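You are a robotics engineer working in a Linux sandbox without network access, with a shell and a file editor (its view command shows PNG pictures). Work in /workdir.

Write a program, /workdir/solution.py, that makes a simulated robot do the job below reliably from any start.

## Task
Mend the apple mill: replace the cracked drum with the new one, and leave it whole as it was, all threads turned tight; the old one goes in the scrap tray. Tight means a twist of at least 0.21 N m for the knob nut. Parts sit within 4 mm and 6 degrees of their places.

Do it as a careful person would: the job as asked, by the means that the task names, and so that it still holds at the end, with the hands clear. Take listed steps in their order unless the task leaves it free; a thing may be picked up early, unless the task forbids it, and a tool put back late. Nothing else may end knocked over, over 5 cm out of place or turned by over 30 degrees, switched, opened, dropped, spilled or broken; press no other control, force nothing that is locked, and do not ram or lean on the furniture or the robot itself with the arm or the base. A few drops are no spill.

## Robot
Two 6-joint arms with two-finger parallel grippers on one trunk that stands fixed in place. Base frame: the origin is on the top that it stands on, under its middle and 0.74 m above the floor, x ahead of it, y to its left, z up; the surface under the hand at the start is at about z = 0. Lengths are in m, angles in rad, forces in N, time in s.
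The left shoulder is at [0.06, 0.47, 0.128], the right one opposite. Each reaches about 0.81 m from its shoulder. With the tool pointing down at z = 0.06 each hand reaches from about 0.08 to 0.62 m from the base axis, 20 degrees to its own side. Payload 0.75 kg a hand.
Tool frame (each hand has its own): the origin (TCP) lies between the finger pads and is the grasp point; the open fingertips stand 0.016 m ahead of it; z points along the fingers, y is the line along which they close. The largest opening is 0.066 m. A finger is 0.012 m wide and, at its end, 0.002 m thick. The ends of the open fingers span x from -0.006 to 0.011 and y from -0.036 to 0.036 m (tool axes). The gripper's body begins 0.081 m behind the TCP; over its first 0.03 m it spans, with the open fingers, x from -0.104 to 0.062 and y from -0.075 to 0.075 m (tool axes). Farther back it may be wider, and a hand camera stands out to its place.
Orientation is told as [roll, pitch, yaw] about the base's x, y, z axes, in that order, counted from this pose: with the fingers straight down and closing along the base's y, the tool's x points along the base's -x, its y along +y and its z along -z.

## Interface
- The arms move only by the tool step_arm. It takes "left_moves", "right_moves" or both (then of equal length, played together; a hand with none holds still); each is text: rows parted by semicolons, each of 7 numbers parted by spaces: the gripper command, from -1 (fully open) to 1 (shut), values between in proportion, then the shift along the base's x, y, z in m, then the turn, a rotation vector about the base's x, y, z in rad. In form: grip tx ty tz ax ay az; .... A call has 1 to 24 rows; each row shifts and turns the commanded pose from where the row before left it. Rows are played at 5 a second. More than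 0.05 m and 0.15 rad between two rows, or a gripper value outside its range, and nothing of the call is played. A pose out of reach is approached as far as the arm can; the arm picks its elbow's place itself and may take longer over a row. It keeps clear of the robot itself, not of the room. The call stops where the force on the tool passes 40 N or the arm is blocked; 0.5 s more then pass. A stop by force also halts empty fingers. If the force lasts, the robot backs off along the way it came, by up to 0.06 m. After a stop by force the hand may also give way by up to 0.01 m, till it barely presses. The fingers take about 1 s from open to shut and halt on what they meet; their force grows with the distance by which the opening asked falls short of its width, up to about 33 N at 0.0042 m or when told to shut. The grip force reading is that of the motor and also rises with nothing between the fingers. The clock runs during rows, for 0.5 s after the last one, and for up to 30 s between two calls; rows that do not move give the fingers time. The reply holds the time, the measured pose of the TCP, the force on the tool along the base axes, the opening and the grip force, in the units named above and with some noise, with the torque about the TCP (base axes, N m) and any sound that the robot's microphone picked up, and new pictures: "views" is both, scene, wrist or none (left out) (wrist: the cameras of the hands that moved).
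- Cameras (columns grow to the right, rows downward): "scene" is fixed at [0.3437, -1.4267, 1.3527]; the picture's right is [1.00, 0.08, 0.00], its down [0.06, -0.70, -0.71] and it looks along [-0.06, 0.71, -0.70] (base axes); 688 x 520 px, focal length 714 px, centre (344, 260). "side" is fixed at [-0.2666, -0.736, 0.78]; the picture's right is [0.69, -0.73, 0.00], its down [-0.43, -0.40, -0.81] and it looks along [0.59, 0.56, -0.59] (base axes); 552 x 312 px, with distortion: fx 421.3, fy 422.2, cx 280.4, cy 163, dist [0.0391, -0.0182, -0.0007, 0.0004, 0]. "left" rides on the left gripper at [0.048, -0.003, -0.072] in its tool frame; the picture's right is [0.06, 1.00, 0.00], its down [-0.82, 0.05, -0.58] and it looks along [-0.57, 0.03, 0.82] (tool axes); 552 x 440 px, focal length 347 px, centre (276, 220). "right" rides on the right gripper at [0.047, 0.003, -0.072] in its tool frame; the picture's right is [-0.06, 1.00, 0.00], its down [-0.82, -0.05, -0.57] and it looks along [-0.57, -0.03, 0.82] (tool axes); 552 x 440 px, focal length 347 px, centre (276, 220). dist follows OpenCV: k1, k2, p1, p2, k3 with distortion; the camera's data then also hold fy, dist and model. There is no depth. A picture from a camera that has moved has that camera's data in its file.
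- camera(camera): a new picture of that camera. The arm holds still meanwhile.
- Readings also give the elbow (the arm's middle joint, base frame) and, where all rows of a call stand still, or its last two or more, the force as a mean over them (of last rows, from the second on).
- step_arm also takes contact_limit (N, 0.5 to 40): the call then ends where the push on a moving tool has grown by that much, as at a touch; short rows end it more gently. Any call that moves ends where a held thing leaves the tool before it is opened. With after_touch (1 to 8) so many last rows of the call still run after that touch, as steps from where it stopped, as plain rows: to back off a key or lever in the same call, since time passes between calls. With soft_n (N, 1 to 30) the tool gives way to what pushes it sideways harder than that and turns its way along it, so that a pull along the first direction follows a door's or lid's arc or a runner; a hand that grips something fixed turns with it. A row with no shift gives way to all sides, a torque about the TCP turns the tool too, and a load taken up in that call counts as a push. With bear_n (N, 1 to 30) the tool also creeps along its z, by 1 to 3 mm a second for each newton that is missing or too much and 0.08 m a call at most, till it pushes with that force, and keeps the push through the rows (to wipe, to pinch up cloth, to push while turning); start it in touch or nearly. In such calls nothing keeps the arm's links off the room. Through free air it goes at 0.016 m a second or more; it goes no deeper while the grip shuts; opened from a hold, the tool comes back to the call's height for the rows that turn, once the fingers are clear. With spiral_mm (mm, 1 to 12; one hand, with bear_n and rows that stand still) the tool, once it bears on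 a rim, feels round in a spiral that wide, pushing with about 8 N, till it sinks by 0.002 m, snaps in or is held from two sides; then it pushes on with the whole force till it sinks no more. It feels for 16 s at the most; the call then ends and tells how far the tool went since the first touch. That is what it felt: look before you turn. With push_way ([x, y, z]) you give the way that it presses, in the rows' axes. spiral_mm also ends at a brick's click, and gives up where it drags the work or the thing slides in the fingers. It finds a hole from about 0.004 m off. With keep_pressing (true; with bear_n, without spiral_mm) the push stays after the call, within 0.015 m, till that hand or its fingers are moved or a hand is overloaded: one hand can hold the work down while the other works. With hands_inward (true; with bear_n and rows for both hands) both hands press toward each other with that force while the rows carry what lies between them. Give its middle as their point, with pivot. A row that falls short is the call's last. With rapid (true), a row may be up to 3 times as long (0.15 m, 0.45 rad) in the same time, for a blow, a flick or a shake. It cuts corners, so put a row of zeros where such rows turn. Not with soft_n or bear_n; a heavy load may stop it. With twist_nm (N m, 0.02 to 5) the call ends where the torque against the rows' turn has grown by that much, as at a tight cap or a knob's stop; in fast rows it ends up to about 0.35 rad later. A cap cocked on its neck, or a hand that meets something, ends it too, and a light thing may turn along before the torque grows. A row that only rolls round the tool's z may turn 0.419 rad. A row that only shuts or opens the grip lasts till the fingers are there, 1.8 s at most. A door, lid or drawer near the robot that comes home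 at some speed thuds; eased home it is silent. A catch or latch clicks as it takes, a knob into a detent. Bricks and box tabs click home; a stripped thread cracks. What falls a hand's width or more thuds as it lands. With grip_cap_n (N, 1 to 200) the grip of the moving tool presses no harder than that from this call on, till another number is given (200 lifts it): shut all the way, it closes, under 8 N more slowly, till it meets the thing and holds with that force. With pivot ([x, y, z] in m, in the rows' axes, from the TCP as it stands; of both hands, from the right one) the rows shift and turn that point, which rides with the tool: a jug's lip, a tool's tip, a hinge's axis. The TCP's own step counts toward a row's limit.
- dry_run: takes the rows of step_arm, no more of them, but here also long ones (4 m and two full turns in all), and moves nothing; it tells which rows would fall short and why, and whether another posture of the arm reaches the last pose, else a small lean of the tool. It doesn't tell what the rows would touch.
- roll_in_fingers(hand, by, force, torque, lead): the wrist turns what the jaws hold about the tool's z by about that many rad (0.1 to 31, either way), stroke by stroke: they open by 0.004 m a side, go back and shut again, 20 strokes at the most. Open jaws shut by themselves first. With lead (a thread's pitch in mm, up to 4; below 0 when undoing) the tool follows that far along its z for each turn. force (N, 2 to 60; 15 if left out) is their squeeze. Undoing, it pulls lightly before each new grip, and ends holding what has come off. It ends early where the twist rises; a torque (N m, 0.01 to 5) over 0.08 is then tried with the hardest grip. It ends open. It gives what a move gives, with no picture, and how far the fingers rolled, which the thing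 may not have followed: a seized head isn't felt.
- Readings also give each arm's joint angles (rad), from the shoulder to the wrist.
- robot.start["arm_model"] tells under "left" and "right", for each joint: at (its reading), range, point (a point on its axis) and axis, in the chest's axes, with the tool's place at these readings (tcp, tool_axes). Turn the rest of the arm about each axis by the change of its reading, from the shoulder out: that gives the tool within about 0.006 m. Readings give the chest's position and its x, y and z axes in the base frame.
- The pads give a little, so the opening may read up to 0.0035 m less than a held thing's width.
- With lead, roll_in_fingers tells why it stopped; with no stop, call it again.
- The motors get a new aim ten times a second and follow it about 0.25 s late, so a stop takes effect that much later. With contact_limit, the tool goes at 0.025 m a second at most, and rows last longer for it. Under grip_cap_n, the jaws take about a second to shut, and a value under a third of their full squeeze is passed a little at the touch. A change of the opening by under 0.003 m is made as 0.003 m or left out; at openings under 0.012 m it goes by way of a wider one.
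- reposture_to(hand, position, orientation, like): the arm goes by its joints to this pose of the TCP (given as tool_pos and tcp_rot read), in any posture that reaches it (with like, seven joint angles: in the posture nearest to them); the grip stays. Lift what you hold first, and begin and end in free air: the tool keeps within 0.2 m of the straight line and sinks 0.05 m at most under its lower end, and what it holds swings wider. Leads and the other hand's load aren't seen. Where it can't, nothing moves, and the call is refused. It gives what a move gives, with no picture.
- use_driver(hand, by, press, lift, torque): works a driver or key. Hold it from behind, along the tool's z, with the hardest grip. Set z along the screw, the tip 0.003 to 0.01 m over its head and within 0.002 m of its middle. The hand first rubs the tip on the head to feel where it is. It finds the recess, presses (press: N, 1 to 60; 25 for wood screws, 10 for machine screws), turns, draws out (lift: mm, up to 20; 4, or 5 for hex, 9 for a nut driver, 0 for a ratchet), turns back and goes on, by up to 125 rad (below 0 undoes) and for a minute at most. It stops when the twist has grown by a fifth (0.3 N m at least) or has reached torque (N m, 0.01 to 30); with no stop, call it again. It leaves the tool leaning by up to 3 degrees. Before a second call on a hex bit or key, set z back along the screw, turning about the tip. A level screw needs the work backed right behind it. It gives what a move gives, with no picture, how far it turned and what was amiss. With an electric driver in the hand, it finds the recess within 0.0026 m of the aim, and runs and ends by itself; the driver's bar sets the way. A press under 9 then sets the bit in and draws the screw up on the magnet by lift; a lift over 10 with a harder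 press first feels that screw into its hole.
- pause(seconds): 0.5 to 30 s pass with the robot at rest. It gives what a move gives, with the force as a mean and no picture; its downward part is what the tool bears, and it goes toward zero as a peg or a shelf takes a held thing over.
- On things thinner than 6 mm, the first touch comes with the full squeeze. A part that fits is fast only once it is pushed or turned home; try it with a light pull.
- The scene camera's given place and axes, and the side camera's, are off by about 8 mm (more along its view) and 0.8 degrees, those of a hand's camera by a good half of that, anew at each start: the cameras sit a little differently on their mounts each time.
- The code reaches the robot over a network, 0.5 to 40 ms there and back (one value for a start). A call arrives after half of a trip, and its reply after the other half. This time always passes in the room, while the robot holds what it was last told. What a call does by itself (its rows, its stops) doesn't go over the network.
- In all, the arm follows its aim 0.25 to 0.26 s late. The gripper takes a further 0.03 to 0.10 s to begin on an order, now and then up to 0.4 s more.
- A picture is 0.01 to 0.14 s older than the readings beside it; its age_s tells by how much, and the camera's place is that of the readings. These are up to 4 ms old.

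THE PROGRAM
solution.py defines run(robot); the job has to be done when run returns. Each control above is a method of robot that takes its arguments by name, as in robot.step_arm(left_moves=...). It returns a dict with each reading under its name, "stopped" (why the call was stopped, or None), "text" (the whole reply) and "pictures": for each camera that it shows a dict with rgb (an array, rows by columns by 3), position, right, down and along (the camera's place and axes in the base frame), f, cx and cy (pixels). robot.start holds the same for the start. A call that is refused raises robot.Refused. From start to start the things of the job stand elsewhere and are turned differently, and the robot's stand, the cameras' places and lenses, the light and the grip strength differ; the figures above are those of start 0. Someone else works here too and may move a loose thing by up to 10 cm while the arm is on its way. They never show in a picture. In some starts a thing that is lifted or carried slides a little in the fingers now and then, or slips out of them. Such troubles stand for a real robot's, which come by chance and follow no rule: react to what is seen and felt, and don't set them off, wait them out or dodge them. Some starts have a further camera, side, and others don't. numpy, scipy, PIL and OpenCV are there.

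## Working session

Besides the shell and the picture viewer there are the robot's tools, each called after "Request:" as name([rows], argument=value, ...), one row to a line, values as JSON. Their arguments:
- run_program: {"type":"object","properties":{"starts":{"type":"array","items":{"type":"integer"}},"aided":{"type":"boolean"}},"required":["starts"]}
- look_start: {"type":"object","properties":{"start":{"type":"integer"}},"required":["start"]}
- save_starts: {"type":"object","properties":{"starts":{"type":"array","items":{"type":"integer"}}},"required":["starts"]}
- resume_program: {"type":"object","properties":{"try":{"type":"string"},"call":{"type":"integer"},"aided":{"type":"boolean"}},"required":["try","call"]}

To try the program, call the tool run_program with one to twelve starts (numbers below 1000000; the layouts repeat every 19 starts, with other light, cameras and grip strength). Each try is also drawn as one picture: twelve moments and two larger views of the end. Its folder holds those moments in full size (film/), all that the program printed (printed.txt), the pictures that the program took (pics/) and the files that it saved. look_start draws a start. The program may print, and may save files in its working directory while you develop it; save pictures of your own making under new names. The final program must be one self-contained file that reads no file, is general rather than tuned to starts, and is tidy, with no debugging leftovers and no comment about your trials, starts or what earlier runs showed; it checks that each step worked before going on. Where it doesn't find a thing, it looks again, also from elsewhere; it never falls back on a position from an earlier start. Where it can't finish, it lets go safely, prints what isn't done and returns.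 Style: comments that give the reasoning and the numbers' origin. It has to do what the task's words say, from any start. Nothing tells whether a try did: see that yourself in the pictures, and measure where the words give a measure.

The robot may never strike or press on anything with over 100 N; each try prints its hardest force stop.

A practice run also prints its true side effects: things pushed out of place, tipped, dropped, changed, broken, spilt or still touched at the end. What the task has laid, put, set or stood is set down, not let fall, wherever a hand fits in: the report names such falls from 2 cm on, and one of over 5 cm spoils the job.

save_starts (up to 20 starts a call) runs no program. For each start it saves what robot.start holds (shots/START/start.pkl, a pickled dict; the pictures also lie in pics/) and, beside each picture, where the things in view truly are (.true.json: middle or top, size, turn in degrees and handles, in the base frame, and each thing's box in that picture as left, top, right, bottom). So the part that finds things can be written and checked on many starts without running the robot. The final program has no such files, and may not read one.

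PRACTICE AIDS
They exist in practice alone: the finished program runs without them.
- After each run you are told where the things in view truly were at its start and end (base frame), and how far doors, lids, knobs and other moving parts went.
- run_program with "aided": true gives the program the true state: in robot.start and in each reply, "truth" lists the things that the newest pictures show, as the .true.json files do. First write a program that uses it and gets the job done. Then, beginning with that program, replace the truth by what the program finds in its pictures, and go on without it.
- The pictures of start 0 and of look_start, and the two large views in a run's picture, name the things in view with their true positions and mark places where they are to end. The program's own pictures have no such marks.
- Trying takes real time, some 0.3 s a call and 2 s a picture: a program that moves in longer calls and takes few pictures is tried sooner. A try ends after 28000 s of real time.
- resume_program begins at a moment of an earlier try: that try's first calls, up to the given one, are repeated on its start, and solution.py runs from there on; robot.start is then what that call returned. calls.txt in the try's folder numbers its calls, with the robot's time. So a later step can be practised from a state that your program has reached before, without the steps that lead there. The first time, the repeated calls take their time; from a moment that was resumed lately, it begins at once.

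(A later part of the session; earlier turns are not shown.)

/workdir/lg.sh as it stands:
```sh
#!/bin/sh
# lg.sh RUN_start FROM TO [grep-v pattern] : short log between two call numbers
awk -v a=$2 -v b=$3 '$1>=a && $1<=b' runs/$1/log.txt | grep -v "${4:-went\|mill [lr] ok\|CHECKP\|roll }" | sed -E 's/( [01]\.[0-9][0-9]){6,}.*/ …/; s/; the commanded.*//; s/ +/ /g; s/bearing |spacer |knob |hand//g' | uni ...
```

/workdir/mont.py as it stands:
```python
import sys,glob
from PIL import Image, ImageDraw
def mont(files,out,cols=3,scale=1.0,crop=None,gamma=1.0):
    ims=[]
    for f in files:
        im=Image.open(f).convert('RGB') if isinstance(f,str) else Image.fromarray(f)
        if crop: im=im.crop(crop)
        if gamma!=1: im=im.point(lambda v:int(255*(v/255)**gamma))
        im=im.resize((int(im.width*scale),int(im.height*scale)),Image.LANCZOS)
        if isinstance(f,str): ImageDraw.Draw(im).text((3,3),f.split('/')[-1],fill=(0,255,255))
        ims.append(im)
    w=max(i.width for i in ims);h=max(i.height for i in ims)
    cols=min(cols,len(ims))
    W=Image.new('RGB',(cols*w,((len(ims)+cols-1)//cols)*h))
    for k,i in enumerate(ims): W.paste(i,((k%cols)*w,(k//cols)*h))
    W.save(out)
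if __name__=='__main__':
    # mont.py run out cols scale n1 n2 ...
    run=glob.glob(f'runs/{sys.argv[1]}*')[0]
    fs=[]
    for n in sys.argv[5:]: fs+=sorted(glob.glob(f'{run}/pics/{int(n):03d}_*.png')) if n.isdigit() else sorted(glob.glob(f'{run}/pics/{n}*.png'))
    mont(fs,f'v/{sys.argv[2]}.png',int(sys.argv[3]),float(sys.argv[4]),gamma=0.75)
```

```bash
cd /workdir && cat mv.py | head -30; cat lib.py | head -40; for a in "50 483 560" "53 320 400" "55 285 360" "59 505 640"; do set -- $a; echo "== $1"; ./lg.sh 043_start$1 $2 $3 | grep "FORCED\|find\|PRINT\|see \|choose" | cut -c1-140 | head -14; done
```

```text
# mv.py COLS SCALE RUNPREFIX start:n ...   -> v/a.png   (n = call number, or a part of the file name)
import sys
from lib import *
from mont import mont
ims=[]
for a in sys.argv[4:]:
    s,ns=a.split(':')
    for n in ns.split(','):
        v=loadview(f'{sys.argv[3]}_start{s}',n); ims.append(label(overlay(v,v.d.get('marks',[]),float(sys.argv[2])),s+'/'+v.name))
mont(ims,'v/a.png',int(sys.argv[1]))
import glob,os
_d=os.path.dirname(os.path.abspath(__file__))
for _f in sorted(glob.glob(_d+'/src/*.py')): exec(compile(open(_f).read(),_f,'exec'))
np.set_printoptions(precision=2,suppress=True,linewidth=200)
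import json,pickle,time
from PIL import Image
def loadpic(path):
    c=json.load(open(path+'.json')); c['rgb']=np.array(Image.open(path+'.png').convert('RGB')); return c
def overlay(view,outs,scale=2,crop=None,gamma=0.7):
    im=(255*(view.rgb/255.)**gamma).astype(np.uint8); im=cv2.resize(im,None,fx=scale,fy=scale,interpolation=cv2.INTER_CUBIC)
    cols=[(0,255,255),(255,0,255),(0,255,0),(60,60,255),(255,255,255)]
    for k,o in enumerate(outs):
        px=o if isinstance(o,np.ndarray) else o.pixels
        for p in px:
            q=(p+.5)*scale-.5; cv2.circle(im,(int(q[0]*8),int(q[1]*8)),8,cols[k%5],-1,cv2.LINE_AA,3)
    if crop: im=im[int(crop[1]*scale):int(crop[3]*scale),int(crop[0]*scale):int(crop[2]*scale)]
    return im

def loadview(run,n,tint=None):
    f=sorted(glob.glob(f'{_d}/runs/{run}/view_{int(n):04d}_*.pkl') or glob.glob(f'{_d}/runs/{run}*/view_{int(n):04d}_*.pkl'))[0]; d=pickle.load(open(f,'rb'))
    rgb=cv2.imdecode(d['png'],1); C=d['camera']
    v=View(dict(rgb=rgb,f=d['f'],cx=d['centre'][0]+.5,cy=d['centre'][1]+.5,position=C[:3,3]/1000,right=C[:3,0],down=C[:3,1],along=C[:3,2]),np.r_[d.get('tint',(0,0)),0][:3] if tint is None else tint); v.camera=C
    v.blind=np.unpackbits(d['blind'])[:v.blind.size].reshape(v.blind.shape)>0; v.d=d; v.name=f.split('/')[-1][5:-4]
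    return v
def d6(c): return np.r_[c[:3], c[3:] / DEG]
def label(im,t):
    im=np.ascontiguousarray(im); cv2.putText(im,t,(4,14),0,.5,(0,255,255),1); return im
== 50
483 see cap ok 0.82/138 0.82 d [0.1 0.2 0.2 -0.3 0.0 0.1] err [0.4 -0.2 0.1] y0.0 t0 
490 see scrap tray ok 0.72/127 0.73 d [-1.8 -1.4 -1.8 0.5 0.1 -0.4] err [0.5 1.3 -2.3] y-90.0 t0 
490 choose cracked drum -> scrap tray left from [-1.8 -4.1 99.2 168.4 14.7 87.0] e0.6 to [175.4 274.0 35.1 -180.0 14.5 90.3] e0.3 0.3s
494 see cracked drum ok 0.74/330 0.00 d [0.1 0.2 0.2 0.1 11.1 -0.3] err [-0.0 0.0 0.2] y-90.0 t11 
497 see cracked drum ok 0.67/278 0.00 d [-0.0 -0.4 -0.6 -0.2 0.4 -0.1] err [-0.1 -0.3 -0.3] y-90.0 t11 
501 choose cracked drum -> scrap tray left from [0.5 -3.1 133.6 -179.4 14.3 89.5] e0.5 to [175.4 273.6 35.7 -180.0 14.5 90.3] e0.3 0.1s
502 FORCED DROP cracked drum 158 [73.0 60.5 181.4 1.8 11.9 -0.7]
505 PRINT Trying again: the cracked drum has slipped out of the fingers.
520 find OLD_DRUM None …
524 find OLD_DRUM None …
532 find OLD_DRUM None …
== 53
323 choose hopper -> table right from [3.3 -41.8 192.1 -179.4 -0.1 179.7] e0.0 to [147.2 12.2 46.4 180.0 0.0 90.0] e0.3 1.5s
324 FORCED DROP hopper 107 [104.9 31.9 171.8 1.5 0.1 -46.1]
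327 PRINT Trying again: the hopper has slipped out of the fingers.
342 find HOPPER None …
349 find HOPPER None …
357 find HOPPER None …
== 55
291 choose hopper -> table left from [-2.2 45.3 194.8 -179.6 -15.3 0.3] e0.9 to [-212.9 284.6 52.3 180.0 -15.0 0.0] e0.5 1.7s
292 FORCED DROP hopper 121 [-17.7 11.5 244.3 -3.3 -1.8 0.6]
295 PRINT Trying again: the hopper has slipped out of the fingers.
310 find HOPPER None …
313 find HOPPER None …
321 find HOPPER None …
== 59
506 see ring ok 0.67/53 0.00 d [-0.1 -0.3 -0.1 0.0 0.3 -0.0] err [-0.2 -0.3 0.9] y180.0 t90 
509 choose ring -> table right from [-1.5 -119.8 99.0 178.9 19.5 -89.9] e0.6 to [-142.8 117.5 21.4 -180.0 20.0 -90.0] e0.6 0.4s
510 FORCED DROP ring 150 [-14.2 -54.9 177.7 -1.5 0.5 0.6]
513 PRINT Trying again: the ring has slipped out of the fingers.
526 find RING [-12.6 -55.2 28.2 -0.8 0.5 1.6] …
531 see ring NO 0.02/2 0.00 d [0.0 0.0 0.0 0.0 0.0 0.0] err [0.4 -1.2 -101.8] y-170.0 t87 
535 see ring NO 0.00/0 0.00 d [0.0 0.0 0.0 0.0 0.0 0.0] err [0.4 -1.2 -101.8] y-170.0 t87 
535 PRINT Trying again: the ring is not where it was.
545 find RING None …
548 find RING None …
552 find RING None …
561 find RING None …
618 find RING None …
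618 PRINT Trying again: the ring is nowhere to be seen.
```

```bash
cd /workdir && ls && wc -l src/*.py
```

```text
__pycache__
an.py
ba0.py
ck.py
dbg.py
dev_arm.py
dev_arm2.py
dev_cal.py
dev_col.py
dev_dims.py
dev_finger.py
dev_id.py
dev_id2.py
dev_model.py
dev_sv.py
dev_top.py
dims0.pkl
dims1.pkl
dr.py
e1.py
e2.py
e3.py
e4.py
e5.py
ed.py
exp1.py
exp10.py
exp11.py
exp12.py
exp13.py
exp14.py
exp15.py
exp16.py
exp17.py
exp18.py
exp19.py
exp2.py
exp20.py
exp3.py
exp4.py
exp5.py
exp6.py
exp7.py
exp8.py
exp9.py
exp_fine.py
exp_id.py
f0.txt
f1.txt
f2.txt
fake.py
fw.py
harness.py
lf.py
lf2.py
lf3.py
lg.sh
lib.py
m1.py
m2.py
m3.py
m4.py
m5.py
m6.py
m7.py
m8.py
m9.py
meas.py
mk.sh
mont.py
mov.py
moved.py
mv.py
o1.txt
o2.txt
old_e_bench.py
p1.py
pics
plot.py
q2.py
refit.py
runs
shots
slides.py
slot.py
solution.py
solution_042.py
src
src_042
src_ctx10
src_ctx3
src_ctx4
src_ctx5
src_ctx6
src_ctx8a
src_ctx9
start0
steps.py
t.py
t1.py
t2.py
t3.py
t4.py
t5.py
t6.py
t_flip.py
t_mill.py
t_survey.py
thr.py
thr2.py
top.py
tr.py
tv.py
v
   251 src/a_geom.py
   335 src/b_see.py
   221 src/c_parts.py
   319 src/d_arm.py
   373 src/e_bench.py
   314 src/f_watch.py
   381 src/g_work.py
  2194 total
```

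```bash
cd /workdir && cat src/g_work.py
```

```text
# ------------------------------------------------------------------ handling

PITCH = 1.25          # of the studs' thread, by how far a nut rises in a turn
THREAD = 8.0          # how far a nut rises before it is free
STROKE = 2.75         # the wrist rolls so far to either side: seven of the head's eight lobes in all
# The task asks for 0.21 N m.  The reading holds up to 0.1 N m of the wrist's own friction, and the
# lobes begin to slip in the fingers from about 0.4 N m on.
TIGHT = 0.42
# Where a part is tried next if it does not go in: the same spot once more, then round about it.
FEELING = [(0, 0)] * 2 + [(size * np.cos(angle), size * np.sin(angle)) for size in (1.0, 1.9)
                          for angle in np.array([0, 180, 90, 270, 45, 225, 135, 315]) * DEG]


class Mechanic(Watcher):
    """Takes parts out of their places and puts them into others."""

    # -- taking

    def pick(self, thing, move):
        arm, grasp, thing.grasp = move.arm, move.grasp, move.grasp
        thing.tried.append(grasp)
        self.travel(arm, arm.within_reach(thing.pose @ grasp.tool @ pose(-HOVER * Z)))
        self.watch(arm, thing)
        arm.open_to(grasp.opening)
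        arm.slide(arm.within_reach(thing.pose @ grasp.tool @ pose(-16 * Z)), 7)
        self.watch(arm, thing)
        if thing in self.nuts and thing.place:
            self.unscrew(arm, thing)
        else:
            tool = thing.pose @ grasp.tool
            arm.slide(tool, 4)
            arm.settle(tool, tool[:3, 2], 0.7)
            # The pads centre the part between them; the rest of the hand's miss stays.
            miss = (inv(arm.tool) @ tool)[:3, 3] * (1, 0, 1)
            self.close_on(arm, thing)
            self.hold(arm, thing, pose(miss) @ inv(grasp.tool))
        self.withdraw(arm)

    @staticmethod
    def close_on(arm, thing, force=200):
        arm.open_to(0, grip_cap_n=force)
        if abs(arm.opening - thing.grasp.width) > 2.5 + 0.04 * thing.grasp.width:
            found, thing.sure = arm.opening, False
            arm.open_to(thing.grasp.opening)
            raise Trouble(f"the fingers closed to {found:.0f} mm, which is not the {thing.name}'s width")

    @staticmethod
    def hold(arm, thing, gripped):
        arm.held, thing.holder, thing.pose, thing.gripped = thing, arm, gripped, gripped

    def withdraw(self, arm):
        """Draws the held part straight out of its place, or lifts it off the table.  One that
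        jams is let go, so that it can settle and be taken anew."""
        thing, place = arm.held, arm.held.place
        if place is None:
            return arm.slide(arm.within_reach(shifted(arm.tool, 20 * Z)), 4, free=False)

        def left():
            return place.depth + (thing.where - place.seat)[:3, 3] @ place.inward

        # Each mm that the hand stays behind its aim pulls with 3 N more.
        for beyond in (7, 12):
            with suppress(Stopped):
                arm.slide(arm.within_reach(shifted(arm.tool, -max(left() + beyond, 0) * place.inward)), 4, free=False)
            if left() < -1:
                thing.place = None
                return
        self.let_go(arm)
        thing.sure = False
        raise Trouble(f"the {thing.name} does not come free")

    def rake(self, thing):
        arm, tool, way = self.raking(thing)
        self.travel(arm, tool @ pose(-HOVER * Z))
        planned = thing.pose
        self.watch(arm, thing)
        tool, thing.lost = shifted(tool, (thing.pose - planned)[:3, 3]), True
        arm.open_to(0)
        arm.slide(shifted(tool, 8 * Z), 6)
        for goal in (tool, shifted(tool, RAKE * way)):
            arm.slide(goal, 3, free=False)

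    # -- putting

    def put(self, thing, move):
        arm, place = move.arm, move.place
        thing.pose, thing.gripped = thing.pose @ inv(move.twin), thing.gripped @ inv(move.twin)
        planned, first = thing.pose, place.origin @ move.local

        def goal(back=0.0, aside=0.0):
            where = place.origin @ move.local
            return pose(where[:3, 3] + aside - back * place.inward, (where if place.turning else first)[:3, :3])

        if place.host is None:
            thing.spot = first
            self.travel(arm, arm.within_reach(goal(CROSSING) @ inv(thing.pose)))
            self.watch_table(arm, first)
        self.travel(arm, arm.within_reach(goal(place.depth + 25) @ inv(thing.pose)))
        self.watch(arm, place.host)
        if planned[2, :3] @ thing.pose[2, :3] < np.cos(10 * DEG) or np.isinf(place.effort(arm, goal() @ inv(thing.pose))):
            raise Trouble(f"the {thing.name} has shifted in the fingers")
        if thing in self.nuts and place.host:
            self.start_thread(arm, place, goal)
            self.screw(arm, thing)
        else:
            (self.set_down if place.tip is None else self.insert)(arm, place, goal)
            self.let_go(arm)
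        self.back_off(arm)
        self.check(arm, thing, place)

    def line_up(self, arm, place, goal, back, aside):
        """Holds the part's tip before its seat until a look finds it there."""
        thing = arm.held

        def tool():
            return arm.within_reach(goal(back, aside) @ inv(thing.pose))

        for _ in range(3):
            if apart(tool(), arm.tool)[0] > 5:
                arm.slide(tool(), 4)
            arm.settle(tool(), place.inward, 0.35, apply(thing.pose, place.tip))
            self.watch(arm, place.host)
            miss = apply(thing.where - goal(back, aside), place.tip)
            if np.linalg.norm(np.cross(miss, place.inward)) < 0.5 and apart(tool(), arm.tool)[1] < 1.5:
                break
        thing.place = place

    def set_down(self, arm, place, goal):
        """Lowers the held part until the hand stays behind its aim."""
        thing = arm.held
        thing.place = place if place.host else None
        arm.slide(goal(10) @ inv(thing.pose), 4)
        if thing is self.wheel:
            # It stands on a narrow rim and tips from 5 degrees on.
            self.watch(arm, place.host)
            arm.settle(goal(10) @ inv(thing.pose), place.inward, 2)
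        for back in range(4, -50, -4):
            tool = goal(back) @ inv(thing.pose)
            arm.slide(tool, 2, free=False)
            if (tool - arm.tool)[:3, 3] @ place.inward > 3:
                return
        raise Trouble(f"nothing bears the {thing.name}")

    def insert(self, arm, place, goal):
        """Pushes the held part home in short steps with a look after each: a part that catches
        gives way in the fingers long before the soft arm feels it."""
        thing, level = arm.held, place.depth
        for aside in FEELING @ np.linalg.svd([place.inward])[2][1:]:
            if level > place.depth - 3:
                self.line_up(arm, place, goal, place.depth + 4, aside)
            else:
                arm.slide(goal(level + 4, aside) @ inv(thing.pose), 2, free=False)
            for back in (*np.arange(level - 6, 3, -9), -place.push):
                arm.slide(goal(back, aside) @ inv(thing.pose), 2, free=False)
                self.watch(arm, place.host)
                level = apply(goal() - thing.where, place.tip) @ place.inward
                if level > max(back + 3.5, 2.2):
                    break
            else:
                return
            level = min(level, place.depth)
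        raise Trouble(f"the {thing.name} does not go in")

    @staticmethod
    def let_go(arm):
        thing = arm.held
        thing.pose, thing.holder, arm.held = thing.where, None, None
        # Easing the push first keeps the hand from springing at the part as it opens.
        arm.follow([arm.q], 2, free=False)
        arm.open_to(thing.grasp.opening)

    @staticmethod
    def back_off(arm):
        arm.slide(arm.within_reach(arm.tool @ pose(-HOVER * Z)), 7)
        arm.open_to(WIDEST)

    def check(self, arm, thing, place):
        """Sees that a part has stayed where it was put.  If it does not seem so, a look from
        elsewhere is to decide.  A nut that was felt to come tight need not show."""
        left = thing.pose, thing.place
        if not self.sees(arm, thing):
            thing.sure = thing.tight
        elif place.host and not self.has_arrived(thing, place):
            (thing.pose, thing.place), thing.sure = left, False
        elif thing.kind.telltale:
            # Which way round the new drum lies is seen to once more before the caps shut it in.
            thing.sure = False

    # -- the knob nuts

    @staticmethod
    def roll(arm, angle, lead=0.0, step=0.39, **options):
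        """Rolls the wrist, clockwise from above, and goes down by `lead` mm a turn."""
        change = arm.joints_for(shifted(arm.tool, -lead * angle / (2 * np.pi) * Z)) - arm.joints_for(arm.tool)
        change[5] = -arm.side * angle
        arm.play([arm.aim + change * share for share in np.linspace(0, 1, 1 + int(np.ceil(abs(angle) / step)))[1:]], **options)

    def grip_nut(self, arm, nut, rise, roll, force=200):
        """Winds the open fingers back to `roll` and shuts them on a nut that stands `rise` above its seat.
        The height is reckoned and not taken from the hand, which would creep down on the hopper."""
        nut.pose, nut.sure, nut.tight = shifted(nut.place.seat, rise * Z), False, False
        self.roll(arm, roll + arm.side * arm.aim[5])
        tool = above(nut.pose[:3, 3] + NUT_GRIP * Z)
        tool = tool @ turned(Z, (roll + arm.side * arm.joints_for(tool)[5]) / DEG)
        if apart(tool, arm.tool)[0] > 6:
            arm.slide(tool, 4)
        arm.settle(tool, -Z, 1.2, tries=3)
        self.close_on(arm, nut, force)

    @staticmethod
    def comes_off(arm):
        """A light pull: 6 mm of aim are about 20 N.  A free nut follows by half of that at least, the
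        rest being the arm's friction; one in its thread hardly gives, and the hand goes back."""
        aim, height = arm.aim, arm.tool[2, 3]
        arm.slide(shifted(arm.tool, 6 * Z), 4, free=False)
        if arm.tool[2, 3] - height > 1.5:
            return True
        arm.play([aim])
        return False

    def unscrew(self, arm, nut):
        rise = float(np.clip((nut.pose - nut.place.seat)[2, 3], 0, THREAD))
        for _ in range(14):
            self.grip_nut(arm, nut, rise, STROKE)
            self.roll(arm, -2 * STROKE, PITCH)
            rise = min(rise + PITCH * STROKE / np.pi, THREAD)
            if self.comes_off(arm):
                return self.hold(arm, nut, inv(nut.grasp.tool))
            arm.open_to(42)
        raise Trouble("a knob nut does not come off")

    def start_thread(self, arm, place, goal):
        """Sets the held nut on its stud and turns it until it holds against a pull."""
        nut = arm.held
        self.roll(arm, -STROKE + arm.side * arm.aim[5])
        for aside in FEELING[:10] @ np.eye(3)[:2]:
            yaw = turned(Z, yaw_of(nut.where) / DEG)
            self.line_up(arm, place, lambda *where: goal(*where) @ yaw, place.depth + 5, aside)
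            tool = arm.within_reach(goal(THREAD - 2.5, aside) @ yaw @ inv(nut.pose))
            arm.slide(tool, 2, free=False)
            # With its foot on the stud, a nut that sits askew swivels straight in the fingers.
            arm.slide(nudged(tool, np.r_[(goal(0, aside) - tool)[:2, 3], 0, swing(tool[:3, 2], -Z)]), 2, free=False)
            self.roll(arm, 2 * STROKE, PITCH)
            if not self.comes_off(arm):
                return self.let_go(arm)
            self.roll(arm, -2 * STROKE)
        raise Trouble("a knob nut does not take the thread")

    def screw(self, arm, nut):
        """Runs a nut down with a light grip until it bears, then tightens it with the full one."""
        rise = THREAD - PITCH * STROKE / np.pi
        for _ in range(12):
            self.grip_nut(arm, nut, rise, -STROKE, 15)
            try:
                self.roll(arm, 2 * STROKE, PITCH, 0.39 if rise > 2.5 else 0.23, twist_nm=0.15)
            except Stopped:
                arm.open_to(42)
                self.tighten(arm, nut, rise)
            arm.open_to(42)
            if nut.tight:
                return
            rise = max(rise - PITCH * STROKE / np.pi, 0)
        raise Trouble("a knob nut does not come tight")

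    def tighten(self, arm, nut, rise):
        """The wrist's motor gives 9 N m for each rad that it is kept from its aim, so steps of
        0.012 rad raise the twist by 0.1 N m at most."""
        self.grip_nut(arm, nut, rise, 0)
        for _ in range(60):
            self.roll(arm, 0.012 if arm.torque[2] > 0.12 else 0.03)
            if arm.torque[2] > TIGHT:
                nut.pose, nut.tight = nut.place.seat, True
                return self.roll(arm, -0.03)

    # -- whole moves

    def has_arrived(self, thing, place):
        if thing.holder or thing.place is not (place if place.host else None):
            return False
        if place.host is None:
            # A part that has fallen may lie in the way of the next one, even if it stands upright.
            near = thing.spot is not None and apart(thing.pose, thing.spot)[0] < 25
            return near and np.linalg.norm(thing.kind.tilt(thing.pose, -Z)) < 10 * DEG
        return not self.in_mill(thing) or self.is_home(thing) and (thing.tight or thing not in self.nuts)

    def clear_hands(self):
        """Gets the hands out of whatever a move that failed has left them in."""
        for arm in self.arms:
            if arm.has_dropped():
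                arm.held.lost = True
                self.let_go(arm)
            elif arm.held and arm.held.place:
                self.withdraw(arm)
            elif not arm.held and arm.grip == 1:
                arm.open_to(arm.opening + 12)
            if not arm.held and arm.grip > -1:
                self.back_off(arm)

    def unblock(self, thing, by, waiting):
        """Takes away the part that is in the way, or else drags the blocked one into the open."""
        thing.sure = False
        if by and by not in waiting:
            self.bring(by, TABLE_TOP, (*waiting, thing))
        elif not self.in_mill(thing):
            self.rake(thing)

    def bring(self, thing, place, waiting=()):
        """Gets a part from wherever it is to a place.  After a trouble it begins again from what it then sees.
        `waiting` are the parts in whose way this one lies."""
        suspects = []
        if place.host and place not in thing.places:
            thing.places.append(place)
        for _ in range(20):
            try:
                self.clear_hands()
                for needed in (place.host, thing):
                    if needed and not needed.holder and (needed.lost or not needed.sure):
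                        self.make_sure(needed)
                while suspects:
                    with suppress(Trouble):
                        self.make_sure(suspects.pop())
                if self.has_arrived(thing, place):
                    return thing.tried.clear()
                if not thing.holder:
                    self.pick(thing, self.plan(thing, place))
                self.put(thing, self.plan(thing, place))
            except Trouble as trouble:
                print(f"Trying again: {trouble}.")
                if isinstance(trouble, Blocked):
                    with suppress(Trouble):
                        self.unblock(thing, trouble.by, waiting)
                # What stopped a hand may be a thing that someone has moved; a part that fell or was dragged may have hit one.
                if isinstance(trouble, (Stopped, Blocked)) or any(arm.has_dropped() for arm in self.arms):
                    suspects = [other for other in self.near_hands() if other is not thing]
        raise Trouble(f"the {thing.name} could not be put in its place")

    def steps(self):
        """The leaflet's order backwards, and then forwards with the new drum."""
        return [*((part, TABLE_TOP) for part in (*self.nuts, self.hopper, self.wheel, self.ring, *self.caps)),
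                (self.old_drum, self.scrap), (self.new_drum, self.old_drum.place),
                *((cap, cap.place) for cap in self.caps),
                *((part, replace(part.place, host=self.new_drum)) for part in (self.ring, self.wheel)),
                *((part, part.place) for part in (self.hopper, *self.nuts))]

    def stand_clear(self):
        """Sets down anything that is still held, at worst just where the hand is, and takes the hands away."""
        with suppress(Trouble):
            self.clear_hands()
        for arm in self.arms:
            with suppress(Trouble):
                if arm.held:
                    self.put(arm.held, self.plan(arm.held, TABLE_TOP))
            with suppress(Trouble):
                if arm.held:
                    arm.follow(arm.line(shifted(arm.tool, -(lowest_point(arm, arm.tool) + 5) * Z)), 4, free=False, contact_limit=15)
            with suppress(Trouble):
                if arm.held:
                    self.let_go(arm)
                self.clear_hands()
                self.rest(arm)


def run(robot):
    mechanic = Mechanic(robot)
    steps = mechanic.steps()
    try:
        mechanic.survey()
        while steps:
            mechanic.bring(*steps[0])
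            del steps[0]
        # The cracked drum is the one thing that has lain loose since it was put in its place.
        steps, mechanic.old_drum.sure = [(mechanic.old_drum, mechanic.scrap)], False
        mechanic.bring(*steps[0])
        print("The mill is mended, and the cracked drum lies in the scrap tray.")
    except Trouble as trouble:
        print(f"Giving up: {trouble}.  Not done:")
        for thing, place in steps:
            print(f"  the {thing.name} to the {place.host.name if place.host else 'table'}")
    mechanic.stand_clear()
```

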